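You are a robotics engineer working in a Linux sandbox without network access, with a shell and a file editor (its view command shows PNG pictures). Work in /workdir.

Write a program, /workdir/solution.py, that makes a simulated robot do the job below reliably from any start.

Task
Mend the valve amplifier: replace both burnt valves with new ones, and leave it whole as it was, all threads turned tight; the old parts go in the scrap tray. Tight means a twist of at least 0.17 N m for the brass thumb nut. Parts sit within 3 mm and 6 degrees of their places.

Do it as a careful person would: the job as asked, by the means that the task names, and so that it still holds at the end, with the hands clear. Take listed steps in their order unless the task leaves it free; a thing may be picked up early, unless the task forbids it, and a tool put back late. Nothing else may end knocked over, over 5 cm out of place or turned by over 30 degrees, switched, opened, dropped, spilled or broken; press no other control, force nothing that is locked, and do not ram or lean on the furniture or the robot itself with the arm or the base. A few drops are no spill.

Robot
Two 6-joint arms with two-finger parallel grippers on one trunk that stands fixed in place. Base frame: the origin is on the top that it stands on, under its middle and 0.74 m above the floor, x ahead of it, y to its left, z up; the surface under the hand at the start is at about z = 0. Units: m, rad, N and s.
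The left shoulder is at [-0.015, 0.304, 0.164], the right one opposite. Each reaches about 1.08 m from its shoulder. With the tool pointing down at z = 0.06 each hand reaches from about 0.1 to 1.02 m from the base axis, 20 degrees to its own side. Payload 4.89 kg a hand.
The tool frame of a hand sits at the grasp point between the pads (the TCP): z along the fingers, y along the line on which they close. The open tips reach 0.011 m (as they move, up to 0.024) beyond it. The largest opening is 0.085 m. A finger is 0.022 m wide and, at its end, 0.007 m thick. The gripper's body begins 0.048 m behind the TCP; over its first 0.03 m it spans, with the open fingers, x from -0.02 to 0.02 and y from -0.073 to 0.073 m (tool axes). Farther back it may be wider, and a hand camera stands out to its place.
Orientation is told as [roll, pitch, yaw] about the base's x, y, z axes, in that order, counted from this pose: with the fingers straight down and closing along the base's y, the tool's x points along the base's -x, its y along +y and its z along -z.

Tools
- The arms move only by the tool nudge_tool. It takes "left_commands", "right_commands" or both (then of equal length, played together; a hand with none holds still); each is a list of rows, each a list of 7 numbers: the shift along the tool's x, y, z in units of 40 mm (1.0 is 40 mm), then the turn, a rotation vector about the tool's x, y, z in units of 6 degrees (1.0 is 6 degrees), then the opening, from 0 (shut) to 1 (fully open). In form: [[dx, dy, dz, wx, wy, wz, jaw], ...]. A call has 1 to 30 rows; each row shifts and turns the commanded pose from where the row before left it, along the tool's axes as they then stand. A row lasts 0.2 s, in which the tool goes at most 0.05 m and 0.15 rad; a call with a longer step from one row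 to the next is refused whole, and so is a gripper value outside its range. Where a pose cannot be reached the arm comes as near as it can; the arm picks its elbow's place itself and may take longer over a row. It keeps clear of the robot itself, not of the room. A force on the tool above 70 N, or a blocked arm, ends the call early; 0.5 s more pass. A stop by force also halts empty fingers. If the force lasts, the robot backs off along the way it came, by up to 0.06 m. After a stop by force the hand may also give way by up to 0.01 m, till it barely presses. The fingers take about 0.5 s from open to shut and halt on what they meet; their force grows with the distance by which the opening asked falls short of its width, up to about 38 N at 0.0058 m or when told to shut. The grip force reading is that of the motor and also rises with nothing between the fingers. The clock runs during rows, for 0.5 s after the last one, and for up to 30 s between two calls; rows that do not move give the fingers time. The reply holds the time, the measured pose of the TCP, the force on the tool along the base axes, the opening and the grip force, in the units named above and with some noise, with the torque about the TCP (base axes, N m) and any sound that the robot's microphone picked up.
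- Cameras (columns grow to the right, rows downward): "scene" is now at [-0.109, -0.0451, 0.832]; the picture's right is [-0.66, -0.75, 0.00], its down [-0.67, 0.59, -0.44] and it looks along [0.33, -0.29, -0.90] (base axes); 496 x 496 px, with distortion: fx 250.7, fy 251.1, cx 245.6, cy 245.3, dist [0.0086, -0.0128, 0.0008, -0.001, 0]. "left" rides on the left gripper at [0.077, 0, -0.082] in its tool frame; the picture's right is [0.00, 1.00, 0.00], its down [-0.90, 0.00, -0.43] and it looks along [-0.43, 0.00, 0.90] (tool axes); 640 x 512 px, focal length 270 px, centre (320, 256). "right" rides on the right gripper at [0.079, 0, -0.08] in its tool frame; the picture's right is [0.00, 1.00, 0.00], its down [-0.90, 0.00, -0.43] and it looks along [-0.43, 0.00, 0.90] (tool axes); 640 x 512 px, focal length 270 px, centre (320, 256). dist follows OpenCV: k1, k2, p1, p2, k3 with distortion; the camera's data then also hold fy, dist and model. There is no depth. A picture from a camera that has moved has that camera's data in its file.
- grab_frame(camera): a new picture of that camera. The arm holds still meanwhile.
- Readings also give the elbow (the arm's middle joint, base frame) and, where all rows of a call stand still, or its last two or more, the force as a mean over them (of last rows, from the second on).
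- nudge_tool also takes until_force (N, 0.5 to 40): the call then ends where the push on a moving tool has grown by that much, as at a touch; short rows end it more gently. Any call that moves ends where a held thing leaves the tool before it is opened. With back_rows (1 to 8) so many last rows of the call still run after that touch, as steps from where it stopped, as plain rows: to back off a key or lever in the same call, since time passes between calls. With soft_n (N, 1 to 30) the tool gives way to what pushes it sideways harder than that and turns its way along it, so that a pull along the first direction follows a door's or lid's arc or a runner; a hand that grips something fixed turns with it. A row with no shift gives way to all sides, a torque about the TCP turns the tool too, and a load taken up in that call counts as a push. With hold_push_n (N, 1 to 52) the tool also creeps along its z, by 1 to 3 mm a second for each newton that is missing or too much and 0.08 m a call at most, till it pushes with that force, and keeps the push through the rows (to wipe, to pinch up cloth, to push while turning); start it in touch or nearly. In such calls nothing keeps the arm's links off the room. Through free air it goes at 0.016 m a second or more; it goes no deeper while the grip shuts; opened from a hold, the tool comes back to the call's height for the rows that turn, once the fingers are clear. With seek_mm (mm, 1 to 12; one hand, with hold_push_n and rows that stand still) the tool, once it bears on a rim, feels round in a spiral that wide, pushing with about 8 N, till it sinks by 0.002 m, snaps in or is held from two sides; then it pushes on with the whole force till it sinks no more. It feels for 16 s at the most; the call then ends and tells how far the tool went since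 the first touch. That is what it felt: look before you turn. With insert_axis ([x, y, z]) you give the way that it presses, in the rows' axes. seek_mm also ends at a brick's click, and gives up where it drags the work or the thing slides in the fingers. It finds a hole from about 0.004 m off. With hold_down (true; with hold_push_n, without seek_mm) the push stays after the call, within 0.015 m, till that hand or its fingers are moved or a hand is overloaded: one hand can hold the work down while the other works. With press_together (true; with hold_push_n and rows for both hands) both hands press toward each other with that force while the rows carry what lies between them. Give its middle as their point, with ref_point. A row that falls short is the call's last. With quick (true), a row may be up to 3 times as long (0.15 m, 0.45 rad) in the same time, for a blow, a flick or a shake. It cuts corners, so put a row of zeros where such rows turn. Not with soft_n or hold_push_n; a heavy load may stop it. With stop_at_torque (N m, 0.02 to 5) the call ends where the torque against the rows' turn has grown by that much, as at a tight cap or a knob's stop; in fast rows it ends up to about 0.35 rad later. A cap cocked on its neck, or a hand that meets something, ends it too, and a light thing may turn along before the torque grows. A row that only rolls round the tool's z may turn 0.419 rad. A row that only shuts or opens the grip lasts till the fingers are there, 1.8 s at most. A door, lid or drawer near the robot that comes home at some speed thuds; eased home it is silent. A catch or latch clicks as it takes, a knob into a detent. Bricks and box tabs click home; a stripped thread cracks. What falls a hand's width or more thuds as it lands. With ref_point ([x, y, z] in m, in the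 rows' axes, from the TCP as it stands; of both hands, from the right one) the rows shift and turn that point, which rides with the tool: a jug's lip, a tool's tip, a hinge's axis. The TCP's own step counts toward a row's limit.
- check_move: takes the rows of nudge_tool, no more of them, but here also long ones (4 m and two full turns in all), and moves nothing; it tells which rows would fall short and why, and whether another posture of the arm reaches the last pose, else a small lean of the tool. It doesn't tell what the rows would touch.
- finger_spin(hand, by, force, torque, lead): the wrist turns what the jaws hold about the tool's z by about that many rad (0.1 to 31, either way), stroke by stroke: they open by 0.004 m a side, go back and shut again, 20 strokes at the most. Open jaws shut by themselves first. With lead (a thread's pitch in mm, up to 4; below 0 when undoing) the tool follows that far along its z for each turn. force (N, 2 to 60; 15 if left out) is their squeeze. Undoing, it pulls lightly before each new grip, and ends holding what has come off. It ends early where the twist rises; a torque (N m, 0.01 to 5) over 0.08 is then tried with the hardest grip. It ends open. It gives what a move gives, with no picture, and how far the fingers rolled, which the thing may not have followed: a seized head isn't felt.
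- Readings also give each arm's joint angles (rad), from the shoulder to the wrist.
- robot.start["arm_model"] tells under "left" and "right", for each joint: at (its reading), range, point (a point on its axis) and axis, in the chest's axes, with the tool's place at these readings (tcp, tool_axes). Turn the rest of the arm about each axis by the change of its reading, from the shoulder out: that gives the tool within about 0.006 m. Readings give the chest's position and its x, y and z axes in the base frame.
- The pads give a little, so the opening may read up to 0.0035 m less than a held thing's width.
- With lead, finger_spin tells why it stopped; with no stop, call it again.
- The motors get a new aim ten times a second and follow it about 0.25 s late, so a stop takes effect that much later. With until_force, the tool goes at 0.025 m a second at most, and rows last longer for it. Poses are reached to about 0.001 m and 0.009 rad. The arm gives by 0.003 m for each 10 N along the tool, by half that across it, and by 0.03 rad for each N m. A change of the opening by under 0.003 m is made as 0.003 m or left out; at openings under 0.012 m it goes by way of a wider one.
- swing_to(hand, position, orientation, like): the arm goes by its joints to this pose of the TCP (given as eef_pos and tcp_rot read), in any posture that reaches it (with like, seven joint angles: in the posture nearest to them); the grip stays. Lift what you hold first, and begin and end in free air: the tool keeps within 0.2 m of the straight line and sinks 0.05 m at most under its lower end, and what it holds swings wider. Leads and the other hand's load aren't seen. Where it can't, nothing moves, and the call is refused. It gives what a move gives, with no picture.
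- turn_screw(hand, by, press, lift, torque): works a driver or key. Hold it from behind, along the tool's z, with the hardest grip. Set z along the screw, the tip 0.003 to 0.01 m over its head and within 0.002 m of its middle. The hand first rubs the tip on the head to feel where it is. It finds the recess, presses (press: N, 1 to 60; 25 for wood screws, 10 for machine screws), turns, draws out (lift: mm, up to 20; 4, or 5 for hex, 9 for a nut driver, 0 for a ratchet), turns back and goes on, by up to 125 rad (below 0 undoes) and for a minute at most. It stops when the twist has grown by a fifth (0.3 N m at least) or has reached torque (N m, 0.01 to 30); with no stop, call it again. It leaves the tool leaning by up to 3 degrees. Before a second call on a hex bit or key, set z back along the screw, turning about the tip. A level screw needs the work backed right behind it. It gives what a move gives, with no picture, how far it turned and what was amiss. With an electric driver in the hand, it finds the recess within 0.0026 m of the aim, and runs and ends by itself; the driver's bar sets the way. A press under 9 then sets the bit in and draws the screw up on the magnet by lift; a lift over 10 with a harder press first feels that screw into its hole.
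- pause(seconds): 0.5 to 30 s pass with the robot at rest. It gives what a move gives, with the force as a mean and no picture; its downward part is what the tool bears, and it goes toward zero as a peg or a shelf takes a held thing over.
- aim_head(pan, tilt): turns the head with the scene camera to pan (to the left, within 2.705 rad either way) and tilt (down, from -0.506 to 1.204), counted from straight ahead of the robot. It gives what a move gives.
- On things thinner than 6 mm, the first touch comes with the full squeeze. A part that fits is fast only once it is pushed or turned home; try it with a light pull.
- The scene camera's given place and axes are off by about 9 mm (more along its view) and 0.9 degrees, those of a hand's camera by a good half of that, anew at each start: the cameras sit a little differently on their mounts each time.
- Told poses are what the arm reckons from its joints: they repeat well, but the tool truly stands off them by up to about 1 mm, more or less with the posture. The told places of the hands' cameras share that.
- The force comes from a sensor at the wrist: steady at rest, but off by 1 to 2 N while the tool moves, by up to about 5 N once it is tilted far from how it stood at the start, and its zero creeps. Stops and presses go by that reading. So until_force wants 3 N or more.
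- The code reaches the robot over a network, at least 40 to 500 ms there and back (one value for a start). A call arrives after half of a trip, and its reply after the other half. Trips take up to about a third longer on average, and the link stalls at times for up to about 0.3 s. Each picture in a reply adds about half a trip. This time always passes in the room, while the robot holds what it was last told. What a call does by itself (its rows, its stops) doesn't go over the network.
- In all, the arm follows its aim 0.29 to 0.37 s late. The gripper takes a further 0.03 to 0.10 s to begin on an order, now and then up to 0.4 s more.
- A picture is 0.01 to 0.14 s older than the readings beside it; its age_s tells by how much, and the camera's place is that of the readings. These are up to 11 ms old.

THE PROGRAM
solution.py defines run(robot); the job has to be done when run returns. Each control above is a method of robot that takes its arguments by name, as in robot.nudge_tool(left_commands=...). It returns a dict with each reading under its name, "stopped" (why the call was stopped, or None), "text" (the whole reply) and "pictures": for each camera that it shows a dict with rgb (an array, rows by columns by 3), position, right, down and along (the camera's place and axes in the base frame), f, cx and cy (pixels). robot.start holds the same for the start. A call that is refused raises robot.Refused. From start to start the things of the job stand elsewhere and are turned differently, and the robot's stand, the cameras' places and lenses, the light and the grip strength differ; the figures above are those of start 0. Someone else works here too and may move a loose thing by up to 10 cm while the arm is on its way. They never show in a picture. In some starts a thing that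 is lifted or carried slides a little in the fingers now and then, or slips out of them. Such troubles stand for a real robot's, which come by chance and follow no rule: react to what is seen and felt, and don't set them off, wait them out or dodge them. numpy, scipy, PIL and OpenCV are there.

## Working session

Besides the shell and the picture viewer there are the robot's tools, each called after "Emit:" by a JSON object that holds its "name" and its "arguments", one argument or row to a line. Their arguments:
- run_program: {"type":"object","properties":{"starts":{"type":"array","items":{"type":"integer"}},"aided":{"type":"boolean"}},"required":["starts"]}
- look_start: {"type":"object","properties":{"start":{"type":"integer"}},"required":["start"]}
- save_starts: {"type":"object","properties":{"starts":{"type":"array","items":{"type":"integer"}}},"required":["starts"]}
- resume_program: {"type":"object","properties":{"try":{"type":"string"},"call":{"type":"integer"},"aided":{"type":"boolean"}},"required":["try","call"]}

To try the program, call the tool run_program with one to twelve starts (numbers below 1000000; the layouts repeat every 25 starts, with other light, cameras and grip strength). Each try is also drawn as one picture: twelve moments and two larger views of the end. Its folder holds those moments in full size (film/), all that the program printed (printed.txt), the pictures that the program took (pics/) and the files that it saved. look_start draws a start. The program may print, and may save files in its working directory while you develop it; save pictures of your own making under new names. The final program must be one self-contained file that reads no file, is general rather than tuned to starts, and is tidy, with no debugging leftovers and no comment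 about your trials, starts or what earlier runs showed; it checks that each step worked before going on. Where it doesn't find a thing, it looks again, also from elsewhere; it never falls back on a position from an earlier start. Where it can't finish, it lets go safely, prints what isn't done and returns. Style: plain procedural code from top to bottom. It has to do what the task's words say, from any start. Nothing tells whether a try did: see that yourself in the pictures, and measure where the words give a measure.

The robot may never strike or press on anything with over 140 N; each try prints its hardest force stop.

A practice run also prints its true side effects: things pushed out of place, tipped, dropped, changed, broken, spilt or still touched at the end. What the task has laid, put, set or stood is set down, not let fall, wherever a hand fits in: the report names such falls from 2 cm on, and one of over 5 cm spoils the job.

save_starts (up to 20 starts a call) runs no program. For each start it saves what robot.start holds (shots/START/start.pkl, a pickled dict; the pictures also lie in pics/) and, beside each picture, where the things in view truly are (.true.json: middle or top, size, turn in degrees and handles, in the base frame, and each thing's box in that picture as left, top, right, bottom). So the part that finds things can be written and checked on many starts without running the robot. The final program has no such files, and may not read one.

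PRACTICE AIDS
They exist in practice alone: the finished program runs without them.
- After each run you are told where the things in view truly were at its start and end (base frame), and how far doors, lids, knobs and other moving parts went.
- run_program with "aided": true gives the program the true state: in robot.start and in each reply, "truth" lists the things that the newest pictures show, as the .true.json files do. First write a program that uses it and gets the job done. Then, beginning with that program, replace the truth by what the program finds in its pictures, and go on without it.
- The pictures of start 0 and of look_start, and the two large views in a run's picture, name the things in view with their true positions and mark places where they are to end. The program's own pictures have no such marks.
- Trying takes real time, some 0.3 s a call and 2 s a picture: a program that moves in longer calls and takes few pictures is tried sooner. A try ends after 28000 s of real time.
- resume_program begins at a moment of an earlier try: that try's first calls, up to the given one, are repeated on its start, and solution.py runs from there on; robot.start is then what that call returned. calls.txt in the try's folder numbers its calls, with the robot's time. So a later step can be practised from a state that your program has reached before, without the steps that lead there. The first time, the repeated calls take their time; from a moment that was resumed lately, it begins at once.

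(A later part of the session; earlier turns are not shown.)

```bash
cd /workdir && cat src/h_job.py src/dev.py
```

```text
# ---------------------------------------------------------------- the steps of the job

def drag_amplifier(goal):
    """Take the amplifier by a transformer and slide it over the bench to this frame."""
    parts = ("amplifier", *MOUNTED)
    for _ in range(4):
        before = place_of("amplifier")
        way = apply(inverse(before), goal[:3, 3])
        if np.linalg.norm(way) < 0.008:
            return
        grips = [from_above(x, 0.089, 0.098, turn, lean) for x in np.array([0.065, -0.065]) * (1 if way[0] > 0 else -1)
                 for lean in (0, 0.2, -0.2, 0.4, -0.4, -0.6) for turn in (-np.pi / 2, np.pi / 2)]
        grips = (grip for grip in grips if room_at(before @ grip, 0.08, ("amplifier",)) > 0.002
                 and room_at(goal @ grip, 0.08, parts) > 0.002)
        grip = next((grip for grip in grips if travel(backed(before @ grip, HOVER), 0.08)), None)
        if grip is None:
            raise Trouble("the hand cannot get at the amplifier to move it")
        if not locate("amplifier", look()):
            find("amplifier")
        elif apart(before, place_of("amplifier"))[0] < 0.006:
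            slide(backed(place_of("amplifier") @ grip, HOVER - 0.005))
            if not slide(place_of("amplifier") @ grip, 0.005, until_force=6) and set_jaws(0) > 0.06:
                slide(goal @ grip, 0.004)
                put("amplifier", measured() @ inverse(grip))
            set_jaws(0.085)
            slide(backed(STATE["tool"], HOVER), 0.012)
            if not locate("amplifier", look()):
                find("amplifier")
            if apart(goal, place_of("amplifier"))[0] < 0.012:
                return
    raise Trouble("the amplifier did not slide to where it should")


def swept_by(tool, gap):
    """The low balls (x, y, z, radius) of arm and hand at a frame, and of the shoulder on its way there."""
    joints = np.array([joints_for(pose) for pose in (tool, backed(tool, HOVER))])
    turning = [[heading, *joints[1, 1:]] for heading in np.arange(joints[:, 0].min(), 0.8, 0.08)]
    tools, arm, radii, link = arm_balls(np.vstack([joints, *turning]))
    hand = hand_balls(gap)
    balls = [np.c_[arm[i, link >= 1], radii[link >= 1]] for i in (0, 1)] + [np.c_[apply(tools[0], hand[:, :3]), hand[:, 3]]]
    balls = np.vstack(balls + [np.c_[centres[link == 1], radii[link == 1]] for centres in arm[2:]])
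    return balls[balls[:, 2] - balls[:, 3] < 0.19]


def make_room():
    """Slide the amplifier by the least that lets the arm, whose shoulder swings out low, get at the new valves."""
    place, boxes = place_of("amplifier"), model_of("amplifier")["boxes"]
    for name in ("amplifier", *MOUNTED):
        del THINGS[name]
    needs = [[swept_by(place_of(name) @ grip["tool"], grip["gap"]) for grip in islice(usable_grips(name), 0, 12, 3)]
             if name in THINGS else [swept_by(from_above(0.26, min(place[1, 3] - 0.27, -0.55), 0.25), 0.085)] for name in SPARES]
    rim = apply(place, rectangle(-0.12, 0.12, -0.055, 0.12, 0.02, LIGHTER, 0.012)[:, :3])
    shifts = np.array(list(product(np.arange(-0.04, 0.1, 0.008), np.arange(-0.08, 0.14, 0.008), [0])))
    wanted = np.minimum(room_distance(rim), 0.012) - 0.001
    shifts = shifts[np.all([room_distance(rim + share * shifts[:, None]) >= wanted for share in (0.5, 1)], axis=(0, 2))]
    put("amplifier", place)
    room = np.full(len(shifts), 0.02)
    for ways in filter(None, needs):
        ways = [balls[box_distance(balls[:, :3], place, boxes) - balls[:, 3] < 0.16] for balls in ways]
        room = np.minimum(room, np.max([np.min(box_distance(balls[:, :3] - shifts[:, None], place, boxes) - balls[:, 3],
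                                               axis=1, initial=1) for balls in ways], axis=0))
    drag_amplifier(shifted(place, shifts[np.argmax(room - 0.15 * np.linalg.norm(shifts, axis=1))]))


def can_take(name):
    if name not in THINGS:
        return False
    start, place = joints_for(STATE["tool"]), place_of(name)
    return any(room_at(place @ grip["tool"], grip["gap"], (name,)) > 0.001
               and find_path(start, joints_for(backed(place @ grip["tool"], HOVER)), grip["gap"])
               for grip in islice(usable_grips(name), 2))


def get_ready():
    """Find everything that the job needs, make room for the arm and keep places free for the big parts."""
    find_amplifier()
    STATE["home"] = place_of("amplifier")
    survey(1)
    find_spares(survey(-1))
    if not all(map(can_take, SPARES)):
        make_room()
        find_spares(survey(-1))
    for side in (1, -1):
        if not {"tray", *SPARES} <= set(THINGS):
            find_spares(survey(side))
    if not {"tray", *SPARES} <= set(THINGS):
        raise Trouble("the scrap tray or a new valve is not to be found")
    for name in ("cage", "bar"):
        for spot in free_spots(name)[:1]:
            THINGS["room for the " + name] = (spot, [kind_of(name)["boxes"][0] * [1, 1, 0] + [[0, 0, 0], [0, 0, 0.012]]])


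def spin(**how):
    STATE["reply"] = STATE["robot"].finger_spin(hand="right", **how)
    STATE["tool"] = measured()
    return STATE["reply"]["stopped"] or ""


def undo_nut(name):
    if name in MOUNTED:
        grip = close_in(name)
        if not any("come off" in spin(by=-31.0, lead=-1.0) for _ in range(6)):
            rise(HOVER)
            raise Trouble(f"the {name} does not come off")
        STATE["gap"] = 0
        hold(name, inverse(from_above(0, 0, NUT["grip"])))
        rise(0.03, 0.006)
        check_hold()
    set_aside(name, 0.04)


def tighten_nut(name):
    seat = SEATS[name]
    if name not in MOUNTED:
        take(name, 0.05)
        turns = [rolled(seat, turn) for turn in np.arange(12) * np.pi / 6]
        seat = min(turns, key=lambda seat: wrist_turn(tool_for(place_of("amplifier") @ seat)))
        line_up(seat, (0.04, 0.018))
        seat_on(seat, 0.012, 0.0135)
        STATE["held"], STATE["gap"] = None, 0.04
        MOUNTED[name] = SEATS[name]
        put(name, place_of("amplifier") @ SEATS[name])
    else:
        close_in(name)
    for _ in range(6):
        stopped = spin(by=31.0, lead=1.0, torque=0.25)
        if stopped and "no room" not in stopped:
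            break
    rise(HOVER, 0.012)


def refit(name, clear, first):
    """Put the bar or the cage back over the studs."""
    take(name, 0.05, fits_at(SEATS[name]))
    line_up(SEATS[name], (clear, first + 0.006))
    seat_on(SEATS[name], first, 0.002)
    mount(name, SEATS[name])


def burnt_valves():
    """The two valves in the amplifier that have white tops."""
    names = [f"valve {i}" for i in range(len(SOCKETS))]
    for view in views_of(apply(place_of("amplifier"), (0, 0, 0.14)), 0.12):
        tops = [apply(place_of(name), circle(0, 0, 0.079, 0.006, LIGHTER, 16)[:, :3]) for name in names]
        if locate("amplifier", view) and in_sight(view, np.array(tops), []).all():
            light = [np.percentile(sample(view["rgb"], project(view, top))[:, 2], 25) for top in tops]
            order = np.argsort(light)
            if light[order[1]] > 1.6 * light[order[0]]:
                return [names[i] for i in sorted(order[1:])]
    raise Trouble("the burnt valves cannot be told from the good one")


def scrap_places():
    """Frames in the tray for a valve, lying or nearly so, best first: to one side, and away from the other one."""
    crosswise = abs(STATE["held"]["grip"][2, 2]) < 0.95
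    places = []
    for x, y, yaw in product(np.linspace(-0.024, 0.024, 5), np.linspace(-0.04, 0.04, 7), np.arange(24) * np.pi / 12):
        spot = flat(x, y, 0.004, yaw)
        spare = np.min([0.051, 0.071] - np.abs(apply(spot, corners(box(-0.041, 0.041, -0.012, 0.012, 0, 0)))[:, :2]))
        axis = apply(spot, np.linspace((-0.03, 0, 0), (0.03, 0, 0), 5))
        away = np.linalg.norm(axis[:, None] - STATE["scrap"], axis=2).min()
        for tilt in (0,) if crosswise else (0.35, 0.55, 0.75):
            pose = place_of("tray") @ spot @ frame((-0.027, 0, 0), (0, -tilt, 0)) @ frame((0.027, 0, 0)) @ VALVE["rest"]
            if spare > 0.002:
                places.append((min(spare, 0.006) + min(away, 0.04) - 0.015 * tilt, pose, axis))
    return [item[1:] for item in sorted(places, key=lambda item: -item[0])]


def scrap(name):
    """Pull a burnt valve and lay it in the tray."""
    take(name, 0.125)
    if STATE["held"]["grip"][0, 0] > 0 and abs(STATE["held"]["grip"][2, 2]) > 0.8:
        hold(name, rolled(STATE["held"]["grip"], np.pi))
    find("tray")
    places = ((pose, axis) for pose, axis in scrap_places() if room_at(tool_for(pose), 0.045) > 0.003)
    pose, axis = next(((pose, axis) for pose, axis in islice(places, 12) if carry(shifted(pose, 0.05 * UP))), (None, None))
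    if pose is None:
        raise Trouble("the hand cannot get at the tray")
    lower(pose, 0.004)
    release(pose)
    del THINGS[name]
    STATE["scrap"] = axis


def hand_over(name):
    """Give the valve, held crosswise, to the left hand, which takes it by its base."""
    across = rolled(MEETING, np.pi / 2)
    slide_left(backed(across, 0.08), 0.05)
    places = [rolled(across @ IN_LEFT_HAND, turn) for turn in (-2.2, -2.5, -1.9)]
    place = next(filter(carry, places), None)
    if place is None:
        raise Trouble("the hands cannot meet")
    measure_held(look())
    slide(tool_for(place))
    check_hold()
    slide_left(across, 0.05)
    play_left([across] * 2, 0)
    if abs(STATE["reply"]["left_finger_gap"] - 0.031) > 0.004:
        slide_left(backed(across, 0.08), 0.05)
        raise Trouble("the left hand did not close on the valve")
    release(measured("left") @ IN_LEFT_HAND)
    slide(backed(STATE["tool"], 0.05))
    STATE["left holds"] = name


def take_back(name):
    """Have the left hand show the valve's pins and turn it upright, and take it by its top."""
    slide_left(rolled(MEETING, 2.9), 0)
    put(name, measured("left") @ IN_LEFT_HAND)
    if not travel(rolled(place_of(name), np.pi) @ frame((-0.077, 0, -0.018))):
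        raise Trouble("the pins cannot be looked at")
    place = measure_pins(place_of(name), look())
    if place is None:
        raise Trouble("the valve's pins are not to be seen")
    in_left = inverse(measured("left")) @ rolled(place, np.pi)
    slide_left(MEETING, 0)
    put(name, measured("left") @ in_left)
    grip = from_above(0, 0, VALVE["grip"])
    if not travel(backed(place_of(name) @ grip, 0.045), 0.045):
        raise Trouble("the hands cannot meet")
    measure(name, look(), place_of(name), freedom=(0.002, 0.002, 0.001, 0, 0, 0))
    slide(backed(place_of(name) @ grip, 0.04))
    if slide(place_of(name) @ grip, 0.005, until_force=6) or abs(set_jaws(0) - VALVE["width"]) > 0.004:
        set_jaws(0.045)
        rise(HOVER)
        raise Trouble("the jaws did not close on the valve's top")
    hold(name, inverse(measured()) @ place_of(name))
    STATE["left holds"] = None
    play_left([MEETING] * 2, 0.05)
    slide_left(backed(MEETING, 0.08), 0.05)
    check_hold()


def plug_in(name, socket):
    """Put a new valve into an empty socket and push it home."""
    if STATE["left holds"] is None and (holding() is None or abs(STATE["held"]["grip"][2, 2]) < 0.95):
        take(name, 0.06)
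        if not STATE["handy"]:
            set_aside(name, 0.06)
            take(name, 0.06, lambda grip: grip["handy"])
        hand_over(name)
    if STATE["left holds"]:
        take_back(name)
    seat = min((rolled(SEATS[socket], turn) for turn in (0, np.pi)),
               key=lambda seat: wrist_turn(tool_for(place_of("amplifier") @ seat)))
    line_up(seat, (0.09, 0.02))
    seat_on(seat, 0.014, 0.012)
    slide(tool_for(shifted(place_of("amplifier") @ seat, -0.012 * UP)), 0.001, until_force=25)
    slide(shifted(measured(), 0.0005 * UP))
    mount(name, SEATS[socket])


def stand_back():
    """Bring the right hand up over its own side of the bench, where the left arm can pass."""
    if not any(travel(from_above(x, y, 0.42)) for x, y in ((0.3, -0.3), (0.38, -0.32), (0.25, -0.24), (0.38, -0.24))):
        raise Trouble("the right hand cannot make way")


def fold_left_arm():
    """Stand the left arm upright over its own foot, where it is out of the way."""
    joints = STATE["reply"]["left_joint angles"]
    swing_left([0.6, 0.0, 0.45, 0.45, np.pi / 2, joints[6]], 0.085)


def bring_left_arm():
    mirror = np.diag([1, -1, 1, 1])
    swing_left(joints_for(mirror @ backed(rolled(MEETING, np.pi / 2), 0.08) @ mirror), 0.05)


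def recover():
    """After a mishap: note a lost thing as lying under the hand, and get the hand into free air."""
    name = holding()
    if name and reading("finger_gap") < kind_of(name)["width"] - 0.006:
        STATE["held"] = None
        x, y, _ = measured()[:3, 3]
        put(name, flat(x, y) @ kind_of(name)["rest"])
        set_jaws(0.04)
    STATE["tool"] = measured()
    if STATE["tool"][2, 3] < 0.25:
        rise(0.05, 0.012)


def attempt(step, *what):
    for left in (2, 1, 0):
        try:
            return step(*what)
        except (Trouble, STATE["robot"].Refused) as trouble:
            print(f"{step.__name__}: {trouble}")
            if not left:
                raise Trouble(trouble)
            recover()


def begin(robot):
    STATE.update({"robot": robot, "reply": robot.start, "gap": 0.085, "held": None, "left holds": None, "fix": np.eye(4),
                  "clutter": np.ones(GRID.shape[:2], np.float32), "scrap": np.zeros((1, 3))})
    STATE.update({"tool": measured(), "first view": view_of(robot.start["pictures"]["right"], True)})
    THINGS.update(trunk=TRUNK, neck=NECK)
    put_leaflet(0.435)
    fold_left_arm()


def mend():
    attempt(get_ready)
    for nut in ("nut 0", "nut 1"):
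        attempt(undo_nut, nut)
    attempt(set_aside, "cage", 0.13)
    attempt(set_aside, "bar", 0.05)
    burnt = attempt(burnt_valves)
    for valve in burnt:
        attempt(scrap, valve)
    attempt(stand_back)
    bring_left_arm()
    for spare, socket in zip(SPARES, burnt):
        attempt(plug_in, spare, socket)
    attempt(stand_back)
    fold_left_arm()
    attempt(refit, "bar", 0.06, 0.029)
    attempt(refit, "cage", 0.13, 0.012)
    for nut in ("nut 0", "nut 1"):
        attempt(tighten_nut, nut)
    if apart(STATE["home"], place_of("amplifier"))[0] > 0.025:
        attempt(drag_amplifier, STATE["home"])
    rise(0.05)


def run(robot):
    begin(robot)
    mend()


# ---------------------------------------------------------------- DEV ONLY
import pickle, time, sys, traceback
np.set_printoptions(precision=4, suppress=True, linewidth=250)
_LOG = open('log.txt', 'w'); _N = [0, 0]
def log(*a):
    print(*a, file=_LOG, flush=True)
def brief(r, h='right'):
    ex = {k: v for k, v in r.items() if not k.startswith(('left', 'right', 'chest', 'head', 'stop')) and k not in ('text', 'pictures', 'truth', 'clock', 'arm_model') and v}
    return f"t={r['clock']:.1f} {h[0]} p={r[h+'_eef_pos']} rpy={r[h+'_tcp_rot']} F={r[h+'_contact_force']} gap={r[h+'_finger_gap']} {(r['stopped'] or '')[:200]} {ex or ''}"
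def _stack():
    f = sys._getframe(2); names = []
    while f and f.f_code.co_name not in ('run', '_run', 'mend'):
        if not f.f_code.co_name.startswith(('<', '_', 'attempt', 'play')): names.append(f.f_code.co_name)
        f = f.f_back
    return '/'.join(names[::-1])
def _state():
    return {'THINGS': dict(THINGS), 'MOUNTED': dict(MOUNTED), 'STATE': {k: v for k, v in STATE.items() if k not in ('robot', 'reply', 'dev', 'first view', 'bench views', 'clutter', 'unsure')}}
class Spy:
    def __init__(s, robot):
        s.r = robot; s.start = robot.start; s.Refused = robot.Refused
    def __getattr__(s, name):
        def call(**k):
            _N[0] += 1; where = _stack()
            try: r = getattr(s.r, name)(**k)
            except s.Refused as e:
                log(_N[0], where, name, 'REFUSED', e); raise
            if name == 'grab_frame':
                _N[1] += 1; cam = k['camera']
                d = dict(r['pictures'][cam]); d['truth'] = r.get('truth'); d.update(_state()); d['where'] = where
                d['read'] = {a: v for a, v in STATE['reply'].items() if a not in ('pictures', 'text', 'truth')}
                pickle.dump(d, open(f'v{_N[1]:03d}_{cam}.pkl', 'wb')); log(_N[0], where, f'PICTURE v{_N[1]:03d}'); STATE['truth'] = r.get('truth')
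            else:
                rows = k.get('right_commands') or k.get('left_commands') or []
                log(_N[0], where, name[:6], len(rows), {a: v for a, v in k.items() if 'commands' not in a} or '', brief(r, 'left' if 'left_commands' in k else 'right'))
                if r.get('heard') and 'pop' not in str(r['heard']): print(f"{_N[0]} {where} heard {r['heard']}"[:150])
            pickle.dump({**_state(), 'maps': {k: STATE.get(k) for k in ('clutter', 'unsure')} if name == 'grab_frame' else None}, open(f's{_N[0]:03d}.pkl', 'wb')) if name == 'grab_frame' else None
            return r
        return call
_fit = fit
def fit(views, model, place, *a, **k):
    now, share = _fit(views, model, place, *a, **k); d = inverse(place) @ now
    log('     fit', _stack(), f'share {share:.2f} n {len(STATE["dev"][1]) if "dev" in STATE else 0} moved mm', (d[:3, 3] * 1e3).round(1), 'deg', np.degrees(turn_of(d)).round(1), 'at', now[:3, 3], round(np.degrees(yaw_of(now)), 1))
    return now, share
_matches = matches
def matches(name, *a, **k):
    m = _matches(name, *a, **k); log('     matches', name, [(round(float(s), 2), p[:2, 3].round(3).tolist()) for s, p in m]); return m
_attempt = attempt
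def attempt(step, *what):
    log('==', step.__name__, what, 'cpu', round(time.process_time())); pickle.dump({**_state(), 'maps': {k: STATE.get(k) for k in ('clutter', 'unsure')}}, open(f'a{_N[0]:03d}.pkl', 'wb'))
    return _attempt(step, *what)
_recover = recover
def recover():
    log('== RECOVER', traceback.format_exc().splitlines()[-1]); _recover()
_run = run
def run(robot):
    try: _run(Spy(robot))
    except Exception:
        log(traceback.format_exc()); print('EXC', traceback.format_exc().splitlines()[-1])
    log('END cpu', round(time.process_time()))
```

Emit:
{"name": "run_program", "arguments": {
  "starts": [1,6,9,14,0,3,8,15],
  "aided": true
}}

```text
start 1: the program ran to its end; ended at 1639 s after 485 calls; force stops 0; side effects: none; picture: runs/018_start1/film.png
truly, at the start (base frame, m): valve amplifier middle [0.223, -0.65, 0.086], turned -85.0 degrees; valve cage middle [0.195, -0.652, 0.117], turned -85.0 degrees; valve middle [0.303, -0.885, 0.015], turned 90.0 degrees; valve middle [0.406, -0.836, 0.015], turned -50.0 degrees; brass thumb nut middle [0.189, -0.574, 0.165], turned -85.0 degrees; brass thumb nut middle [0.201, -0.73, 0.165], turned -85.0 degrees; scrap tray top [0.225, -0.337, 0.004], turned -58.0 degrees; tape machine leaflet middle [0.648, 0.16, 0.218], turned -90.0 degrees; valve holder middle [0.296, -0.83, 0.011], turned -90.0 degrees; white mini plug middle [0.321, -0.945, 0.006], turned 90.0 degrees; white mini plug middle [0.321, -0.985, 0.006], turned 90.0 degrees; blue mini plug middle [0.321, -1.025, 0.006], turned 90.0 degrees; empty gold reel middle [0.468, -0.102, 0.013], turned -90.0 degrees; tape machine middle [0.381, 0.16, 0.063], turned -90.0 degrees; blue mini plug middle [0.321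, -1.065, 0.006], turned 90.0 degrees; guide roller middle [0.361, -0.05, 0.009], turned -90.0 degrees
truly, at the end (base frame, m): valve amplifier middle [0.222, -0.649, 0.086], turned -85.0 degrees; valve cage middle [0.193, -0.651, 0.117], turned -85.0 degrees; brass thumb nut middle [0.188, -0.574, 0.166], turned -101.0 degrees; brass thumb nut middle [0.2, -0.729, 0.166], turned -24.0 degrees; burnt valve middle [0.25, -0.31, 0.019], turned 55.0 degrees; burnt valve middle [0.201, -0.349, 0.019], turned 60.0 degrees; scrap tray top [0.224, -0.336, 0.004], turned -58.0 degrees; valve holder middle [0.295, -0.829, 0.011], turned -81.0 degrees; white mini plug middle [0.321, -0.945, 0.006], turned 90.0 degrees; white mini plug middle [0.321, -0.985, 0.006], turned 90.0 degrees; amplifier leaflet middle [0.586, -0.575, 0.233], turned -90.0 degrees; blue mini plug middle [0.321, -1.025, 0.006], turned 90.0 degrees
247 plug_in/slide heard snap

start 6: the program ran to its end; ended at 1350 s after 344 calls; force stops 0; side effects: none; picture: runs/018_start6/film.png
truly, at the start (base frame, m): valve amplifier middle [0.216, -0.193, 0.086], turned -97.0 degrees; valve cage middle [0.189, -0.19, 0.117], turned -97.0 degrees; valve middle [0.402, -0.283, 0.015], turned -178.0 degrees; valve middle [0.28, -0.393, 0.015], turned 59.0 degrees; brass thumb nut middle [0.198, -0.112, 0.165], turned -97.0 degrees; brass thumb nut middle [0.179, -0.267, 0.165], turned -97.0 degrees; burnt valve middle [0.194, -0.146, 0.099], turned -97.0 degrees; scrap tray top [0.275, 0.039, 0.004], turned -76.0 degrees; amplifier leaflet middle [0.585, -0.225, 0.233], turned -90.0 degrees
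truly, at the end (base frame, m): valve amplifier middle [0.216, -0.194, 0.086], turned -97.0 degrees; valve cage middle [0.188, -0.19, 0.117], turned -97.0 degrees; valve middle [0.194, -0.147, 0.099], turned -97.0 degrees; valve middle [0.183, -0.234, 0.099], turned -97.0 degrees; brass thumb nut middle [0.197, -0.113, 0.169], turned -84.0 degrees; brass thumb nut middle [0.179, -0.268, 0.165], turned 28.0 degrees; burnt valve middle [0.312, 0.062, 0.019], turned 37.0 degrees; burnt valve middle [0.237, 0.023, 0.019], turned 159.0 degrees; scrap tray top [0.275, 0.04, 0.004], turned -75.0 degrees; valve holder middle [0.296, -0.48, 0.011], turned -90.0 degrees; amplifier leaflet middle [0.585, -0.225, 0.233], turned -90.0 degrees; scrap tray middle [0.275, 0.04, 0.016], turned -75.0 degrees
187 plug_in/slide heard snap
248 plug_in/slide heard snap

start 9: the program ran to its end; ended at 1169 s after 404 calls; force stops 0; side effects: none; picture: runs/018_start9/film.png
truly, at the start (base frame, m): valve amplifier middle [0.222, -0.21, 0.086], turned -105.0 degrees; valve cage middle [0.195, -0.203, 0.117], turned -105.0 degrees; valve middle [0.42, -0.343, 0.015], turned 77.0 degrees; valve middle [0.423, -0.285, 0.015], turned 58.0 degrees; brass thumb nut middle [0.216, -0.127, 0.165], turned -105.0 degrees; brass thumb nut middle [0.174, -0.278, 0.165], turned -105.0 degrees; burnt valve middle [0.207, -0.16, 0.099], turned -105.0 degrees; scrap tray top [0.393, 0.058, 0.004], turned -115.0 degrees; amplifier leaflet middle [0.585, -0.175, 0.233], turned -90.0 degrees; valve holder middle [0.296, -0.43, 0.011], turned -90.0 degrees; scrap tray middle [0.393, 0.058, 0.016], turned -115.0 degrees; white mini plug middle [0.321, -0.545, 0.006],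 turned 90.0 degrees
truly, at the end (base frame, m): valve amplifier middle [0.222, -0.21, 0.086], turned -105.0 degrees; valve cage middle [0.195, -0.202, 0.117], turned -106.0 degrees; valve middle [0.183, -0.245, 0.099], turned -105.0 degrees; valve middle [0.206, -0.16, 0.099], turned -105.0 degrees; brass thumb nut middle [0.39, -0.133, 0.007], turned -17.0 degrees; brass thumb nut middle [0.229, 0.028, 0.007], turned 30.0 degrees; burnt valve middle [0.363, 0.068, 0.019], turned -6.0 degrees; burnt valve middle [0.411, 0.036, 0.019], turned -180.0 degrees; scrap tray top [0.393, 0.058, 0.004], turned -114.0 degrees; amplifier leaflet middle [0.585, -0.175, 0.233], turned -90.0 degrees; scrap tray middle [0.393, 0.058, 0.016], turned -114.0 degrees; tape machine knob middle [0.421, 0.185, 0.009], turned -90.0 degrees; valve holder middle [0.296, -0.43, 0.011], turned -90.0 degrees; reel platter middle [0.361, 0.215, 0.006], turned -90.0 degrees; tape machine knob middle [0.301, 0.215, 0.009], turned -90.0 degrees; roller cap middle [0.246, 0.23, 0.006], turned -90.0 degrees
189 plug_in/slide heard snap
235 plug_in/slide heard snap
tighten_nut: the fingers did not get round the nut 0
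tighten_nut: the fingers did not get round the nut 0
tighten_nut: the fingers did not get round the nut 0
EXC <run_path>.Trouble: the fingers did not get round the nut 0

start 14: the program ran to its end; ended at 1539 s after 393 calls; force stops 0; side effects: none; picture: runs/018_start14/film.png
truly, at the start (base frame, m): valve amplifier middle [0.354, -0.534, 0.086], turned -92.0 degrees; valve cage middle [0.326, -0.533, 0.117], turned -92.0 degrees; valve middle [0.151, -0.759, 0.015], turned -75.0 degrees; valve middle [0.328, -0.795, 0.015], turned -66.0 degrees; brass thumb nut middle [0.329, -0.456, 0.165], turned -92.0 degrees; brass thumb nut middle [0.323, -0.611, 0.165], turned -92.0 degrees; burnt valve middle [0.325, -0.577, 0.099], turned -92.0 degrees; scrap tray top [0.298, -0.283, 0.004], turned -90.0 degrees; blue mini plug middle [0.321, -0.925, 0.006], turned 90.0 degrees; white mini plug middle [0.321, -0.885, 0.006], turned 90.0 degrees; blue mini plug middle [0.321, -0.965, 0.006], turned 90.0 degrees; white mini plug middle [0.321, -0.845, 0.006], turned 90.0 degrees; green mini plug middle [0.321, -1.005, 0.006], turned 90.0 degrees; green mini plug middle [0.321, -1.045, 0.006], turned 90.0 degrees; valve holder middle [0.267, -0.724, 0.011], turned -92.0 degrees; empty gold reel middle [0.468, -0.002, 0.013], turned -90.0 degrees
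truly, at the end (base frame, m): valve amplifier middle [0.353, -0.534, 0.086], turned -92.0 degrees; valve cage middle [0.325, -0.533, 0.117], turned -92.0 degrees; valve middle [0.182, -0.553, 0.015], turned 107.0 degrees; brass thumb nut middle [0.328, -0.455, 0.165], turned -142.0 degrees; brass thumb nut middle [0.322, -0.611, 0.165], turned -133.0 degrees; burnt valve middle [0.341, -0.294, 0.019], turned 169.0 degrees; burnt valve middle [0.26, -0.277, 0.019], turned 58.0 degrees; scrap tray top [0.298, -0.284, 0.004], turned -90.0 degrees; amplifier leaflet middle [0.585, -0.475, 0.233], turned -90.0 degrees; valve holder middle [0.267, -0.724, 0.011], turned -92.0 degrees; white mini plug middle [0.321, -0.845, 0.006], turned 90.0 degrees; white mini plug middle [0.321, -0.885, 0.006], turned 90.0 degrees; white synth lead middle [0.439, -0.865, 0.002]; blue mini plug middle [0.321, -0.925, 0.006], turned 90.0 degrees; scrap tray middle [0.298, -0.284, 0.016], turned -90.0 degrees
241 plug_in/slide heard snap

start 0: the program ran to its end; ended at 1027 s after 309 calls; force stops 0; side effects: none; picture: runs/018_start0/film.png
truly, at the start (base frame, m): valve amplifier middle [0.262, -0.31, 0.086], turned -73.0 degrees; valve cage middle [0.235, -0.319, 0.117], turned -73.0 degrees; valve middle [0.228, -0.527, 0.015], turned -108.0 degrees; valve middle [0.287, -0.648, 0.015], turned 41.0 degrees; brass thumb nut middle [0.212, -0.244, 0.165], turned -73.0 degrees; brass thumb nut middle [0.258, -0.393, 0.165], turned -73.0 degrees; scrap tray top [0.182, -0.069, 0.004], turned -84.0 degrees; amplifier leaflet middle [0.535, -0.325, 0.233], turned -90.0 degrees; tape machine knob middle [0.371, 0.035, 0.009], turned -90.0 degrees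; empty gold reel middle [0.418, 0.148, 0.013], turned -90.0 degrees; reel platter middle [0.311, 0.065, 0.006], turned -90.0 degrees
truly, at the end (base frame, m): valve amplifier middle [0.297, -0.244, 0.086], turned -74.0 degrees; valve retainer bar middle [0.274, -0.249, 0.163], turned -71.0 degrees; valve cage middle [0.06, 0.137, 0.062], turned -15.0 degrees; valve middle [0.228, -0.527, 0.015], turned -108.0 degrees; valve middle [0.27, -0.252, 0.099], turned -74.0 degrees; valve middle [0.287, -0.648, 0.015], turned 41.0 degrees; brass thumb nut middle [0.339, -0.411, 0.007], turned -33.0 degrees; brass thumb nut middle [0.309, -0.063, 0.007], turned -176.0 degrees; burnt valve middle [0.259, -0.209, 0.099], turned -74.0 degrees; burnt valve middle [0.282, -0.294, 0.099], turned -74.0 degrees; scrap tray top [0.182, -0.069, 0.004], turned -84.0 degrees; amplifier leaflet middle [0.535, -0.325, 0.233], turned -90.0 degrees; scrap tray middle [0.182, -0.069, 0.016], turned -84.0 degrees; tape machine knob middle [0.371, 0.035, 0.009], turned -90.0 degrees; tape machine knob middle [0.251, 0.065, 0.009], turned -90.0 degrees; reel platter middle [0.311, 0.065, 0.006], turned -90.0 degrees
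get_ready: the amplifier did not slide to where it should
get_ready: the amplifier did not slide to where it should
set_aside: the bar has slipped out of the fingers
set_aside: the hand cannot get at the bar
set_aside: the hand cannot get at the bar
EXC <run_path>.Trouble: the hand cannot get at the bar

start 3: the program ran to its end; ended at 944 s after 280 calls; force stops 0; side effects: none; picture: runs/018_start3/film.png
truly, at the start (base frame, m): valve amplifier middle [0.218, -0.141, 0.086], turned -86.0 degrees; valve cage middle [0.19, -0.142, 0.117], turned -86.0 degrees; valve middle [0.347, -0.324, 0.015], turned 63.0 degrees; valve middle [0.168, -0.304, 0.015], turned -143.0 degrees; brass thumb nut middle [0.185, -0.065, 0.165], turned -86.0 degrees; brass thumb nut middle [0.195, -0.22, 0.165], turned -86.0 degrees; scrap tray top [0.292, 0.073, 0.004], turned -79.0 degrees; amplifier leaflet middle [0.585, -0.175, 0.233], turned -90.0 degrees; valve holder middle [0.296, -0.43, 0.011], turned -90.0 degrees
truly, at the end (base frame, m): valve amplifier middle [0.217, -0.141, 0.086], turned -86.0 degrees; valve retainer bar middle [0.138, 0.097, 0.006], turned -120.0 degrees; valve cage middle [0.43, -0.142, 0.062], turned 90.0 degrees; valve middle [0.187, -0.1, 0.099], turned -86.0 degrees; valve middle [0.189, -0.143, 0.099], turned -86.0 degrees; valve middle [0.168, -0.304, 0.015], turned -143.0 degrees; brass thumb nut middle [0.089, -0.144, 0.007], turned -163.0 degrees; brass thumb nut middle [0.169, 0.026, 0.007], turned 180.0 degrees; burnt valve middle [0.331, 0.086, 0.019], turned -144.0 degrees; burnt valve middle [0.27, 0.063, 0.019], turned -11.0 degrees; scrap tray top [0.292, 0.074, 0.004], turned -78.0 degrees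; valve holder middle [0.296, -0.43, 0.011], turned -90.0 degrees; white mini plug middle [0.321, -0.545, 0.006], turned 90.0 degrees; scrap tray middle [0.292, 0.074, 0.016], turned -78.0 degrees; white mini plug middle [0.321, -0.585, 0.006], turned 90.0 degrees; blue mini plug middle [0.321, -0.625, 0.006], turned 90.0 degrees
185 plug_in/slide heard snap
plug_in: the fingers did not get round the spare 1
plug_in: the fingers did not get round the spare 1
plug_in: the fingers did not get round the spare 1
EXC <run_path>.Trouble: the fingers did not get round the spare 1

start 8: the program ran to its end; ended at 1562 s after 428 calls; force stops 0; side effects: none; picture: runs/018_start8/film.png
truly, at the start (base frame, m): valve amplifier middle [0.213, -0.218, 0.086], turned -65.0 degrees; valve cage middle [0.188, -0.229, 0.117], turned -65.0 degrees; valve middle [0.249, -0.484, 0.015], turned 83.0 degrees; valve middle [0.422, -0.176, 0.015], turned 83.0 degrees; brass thumb nut middle [0.155, -0.158, 0.165], turned -65.0 degrees; brass thumb nut middle [0.221, -0.3, 0.165], turned -65.0 degrees; scrap tray top [0.369, 0.06, 0.004], turned -77.0 degrees; amplifier leaflet middle [0.585, -0.175, 0.233], turned -90.0 degrees; scrap tray middle [0.369, 0.06, 0.016], turned -77.0 degrees
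truly, at the end (base frame, m): valve amplifier middle [0.208, -0.118, 0.086], turned -59.0 degrees; valve cage middle [0.185, -0.131, 0.117], turned -59.0 degrees; valve middle [0.207, -0.17, 0.099], turned -59.0 degrees; valve middle [0.162, -0.095, 0.099], turned -59.0 degrees; brass thumb nut middle [0.144, -0.066, 0.165], turned 20.0 degrees; brass thumb nut middle [0.224, -0.199, 0.165], turned -64.0 degrees; burnt valve middle [0.344, 0.046, 0.019], turned 32.0 degrees; burnt valve middle [0.382, 0.054, 0.019], turned -180.0 degrees; scrap tray top [0.369, 0.059, 0.004], turned -76.0 degrees; valve holder middle [0.259, -0.426, 0.011], turned -75.0 degrees; amplifier leaflet middle [0.585, -0.175, 0.233], turned -90.0 degrees; scrap tray middle [0.369, 0.059, 0.016], turned -76.0 degrees
get_ready: the amplifier did not slide to where it should
283 plug_in/slide heard snap
329 plug_in/slide heard snap

start 15: the program ran to its end; ended at 1662 s after 580 calls; force stops 0; side effects: amp bar is still touched; picture: runs/018_start15/film.png
truly, at the start (base frame, m): valve amplifier middle [0.262, -0.256, 0.086], turned -59.0 degrees; valve cage middle [0.238, -0.27, 0.117], turned -59.0 degrees; valve middle [0.23, -0.567, 0.015], turned -116.0 degrees; valve middle [0.339, -0.474, 0.015], turned 161.0 degrees; brass thumb nut middle [0.198, -0.203, 0.165], turned -59.0 degrees; brass thumb nut middle [0.278, -0.337, 0.165], turned -59.0 degrees; burnt valve middle [0.26, -0.308, 0.099], turned -59.0 degrees; scrap tray top [0.345, 0.028, 0.004], turned -95.0 degrees; amplifier leaflet middle [0.535, -0.225, 0.233], turned -90.0 degrees; valve holder middle [0.246, -0.48, 0.011], turned -90.0 degrees; scrap tray middle [0.345, 0.028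, 0.016], turned -95.0 degrees; tape machine knob middle [0.371, 0.135, 0.009], turned -90.0 degrees; white mini plug middle [0.299, -0.596, 0.006], turned 91.0 degrees; white synth lead middle [0.417, -0.613, 0.002]
truly, at the end (base frame, m): valve amplifier middle [0.283, -0.239, 0.086], turned -58.0 degrees; valve retainer bar middle [0.258, -0.254, 0.176], turned -58.0 degrees; valve cage middle [0.109, -0.084, 0.062], turned -105.0 degrees; valve middle [0.283, -0.291, 0.099], turned 122.0 degrees; valve middle [0.26, -0.254, 0.099], turned -58.0 degrees; valve middle [0.233, -0.214, 0.111], turned 120.0 degrees; brass thumb nut middle [0.191, -0.105, 0.007], turned -151.0 degrees; brass thumb nut middle [0.371, -0.094, 0.007], turned -76.0 degrees; burnt valve middle [0.302, 0.019, 0.019], turned -153.0 degrees; burnt valve middle [0.377, 0.022, 0.019], turned -161.0 degrees; scrap tray top [0.345, 0.026, 0.004], turned -96.0 degrees; amplifier leaflet middle [0.535, -0.225, 0.233], turned -90.0 degrees; valve holder middle [0.246, -0.48, 0.011], turned -90.0 degrees; scrap tray middle [0.345, 0.026, 0.016], turned -96.0 degrees; tape machine knob middle [0.371, 0.135, 0.009], turned -90.0 degrees
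plug_in: the fingers did not get round the spare 1
plug_in: the fingers did not get round the spare 1
328 plug_in/slide heard snap
refit: the bar does not go into its place
refit: the bar does not go into its place
refit: the bar does not go into its place
EXC <run_path>.Trouble: the bar does not go into its place
```

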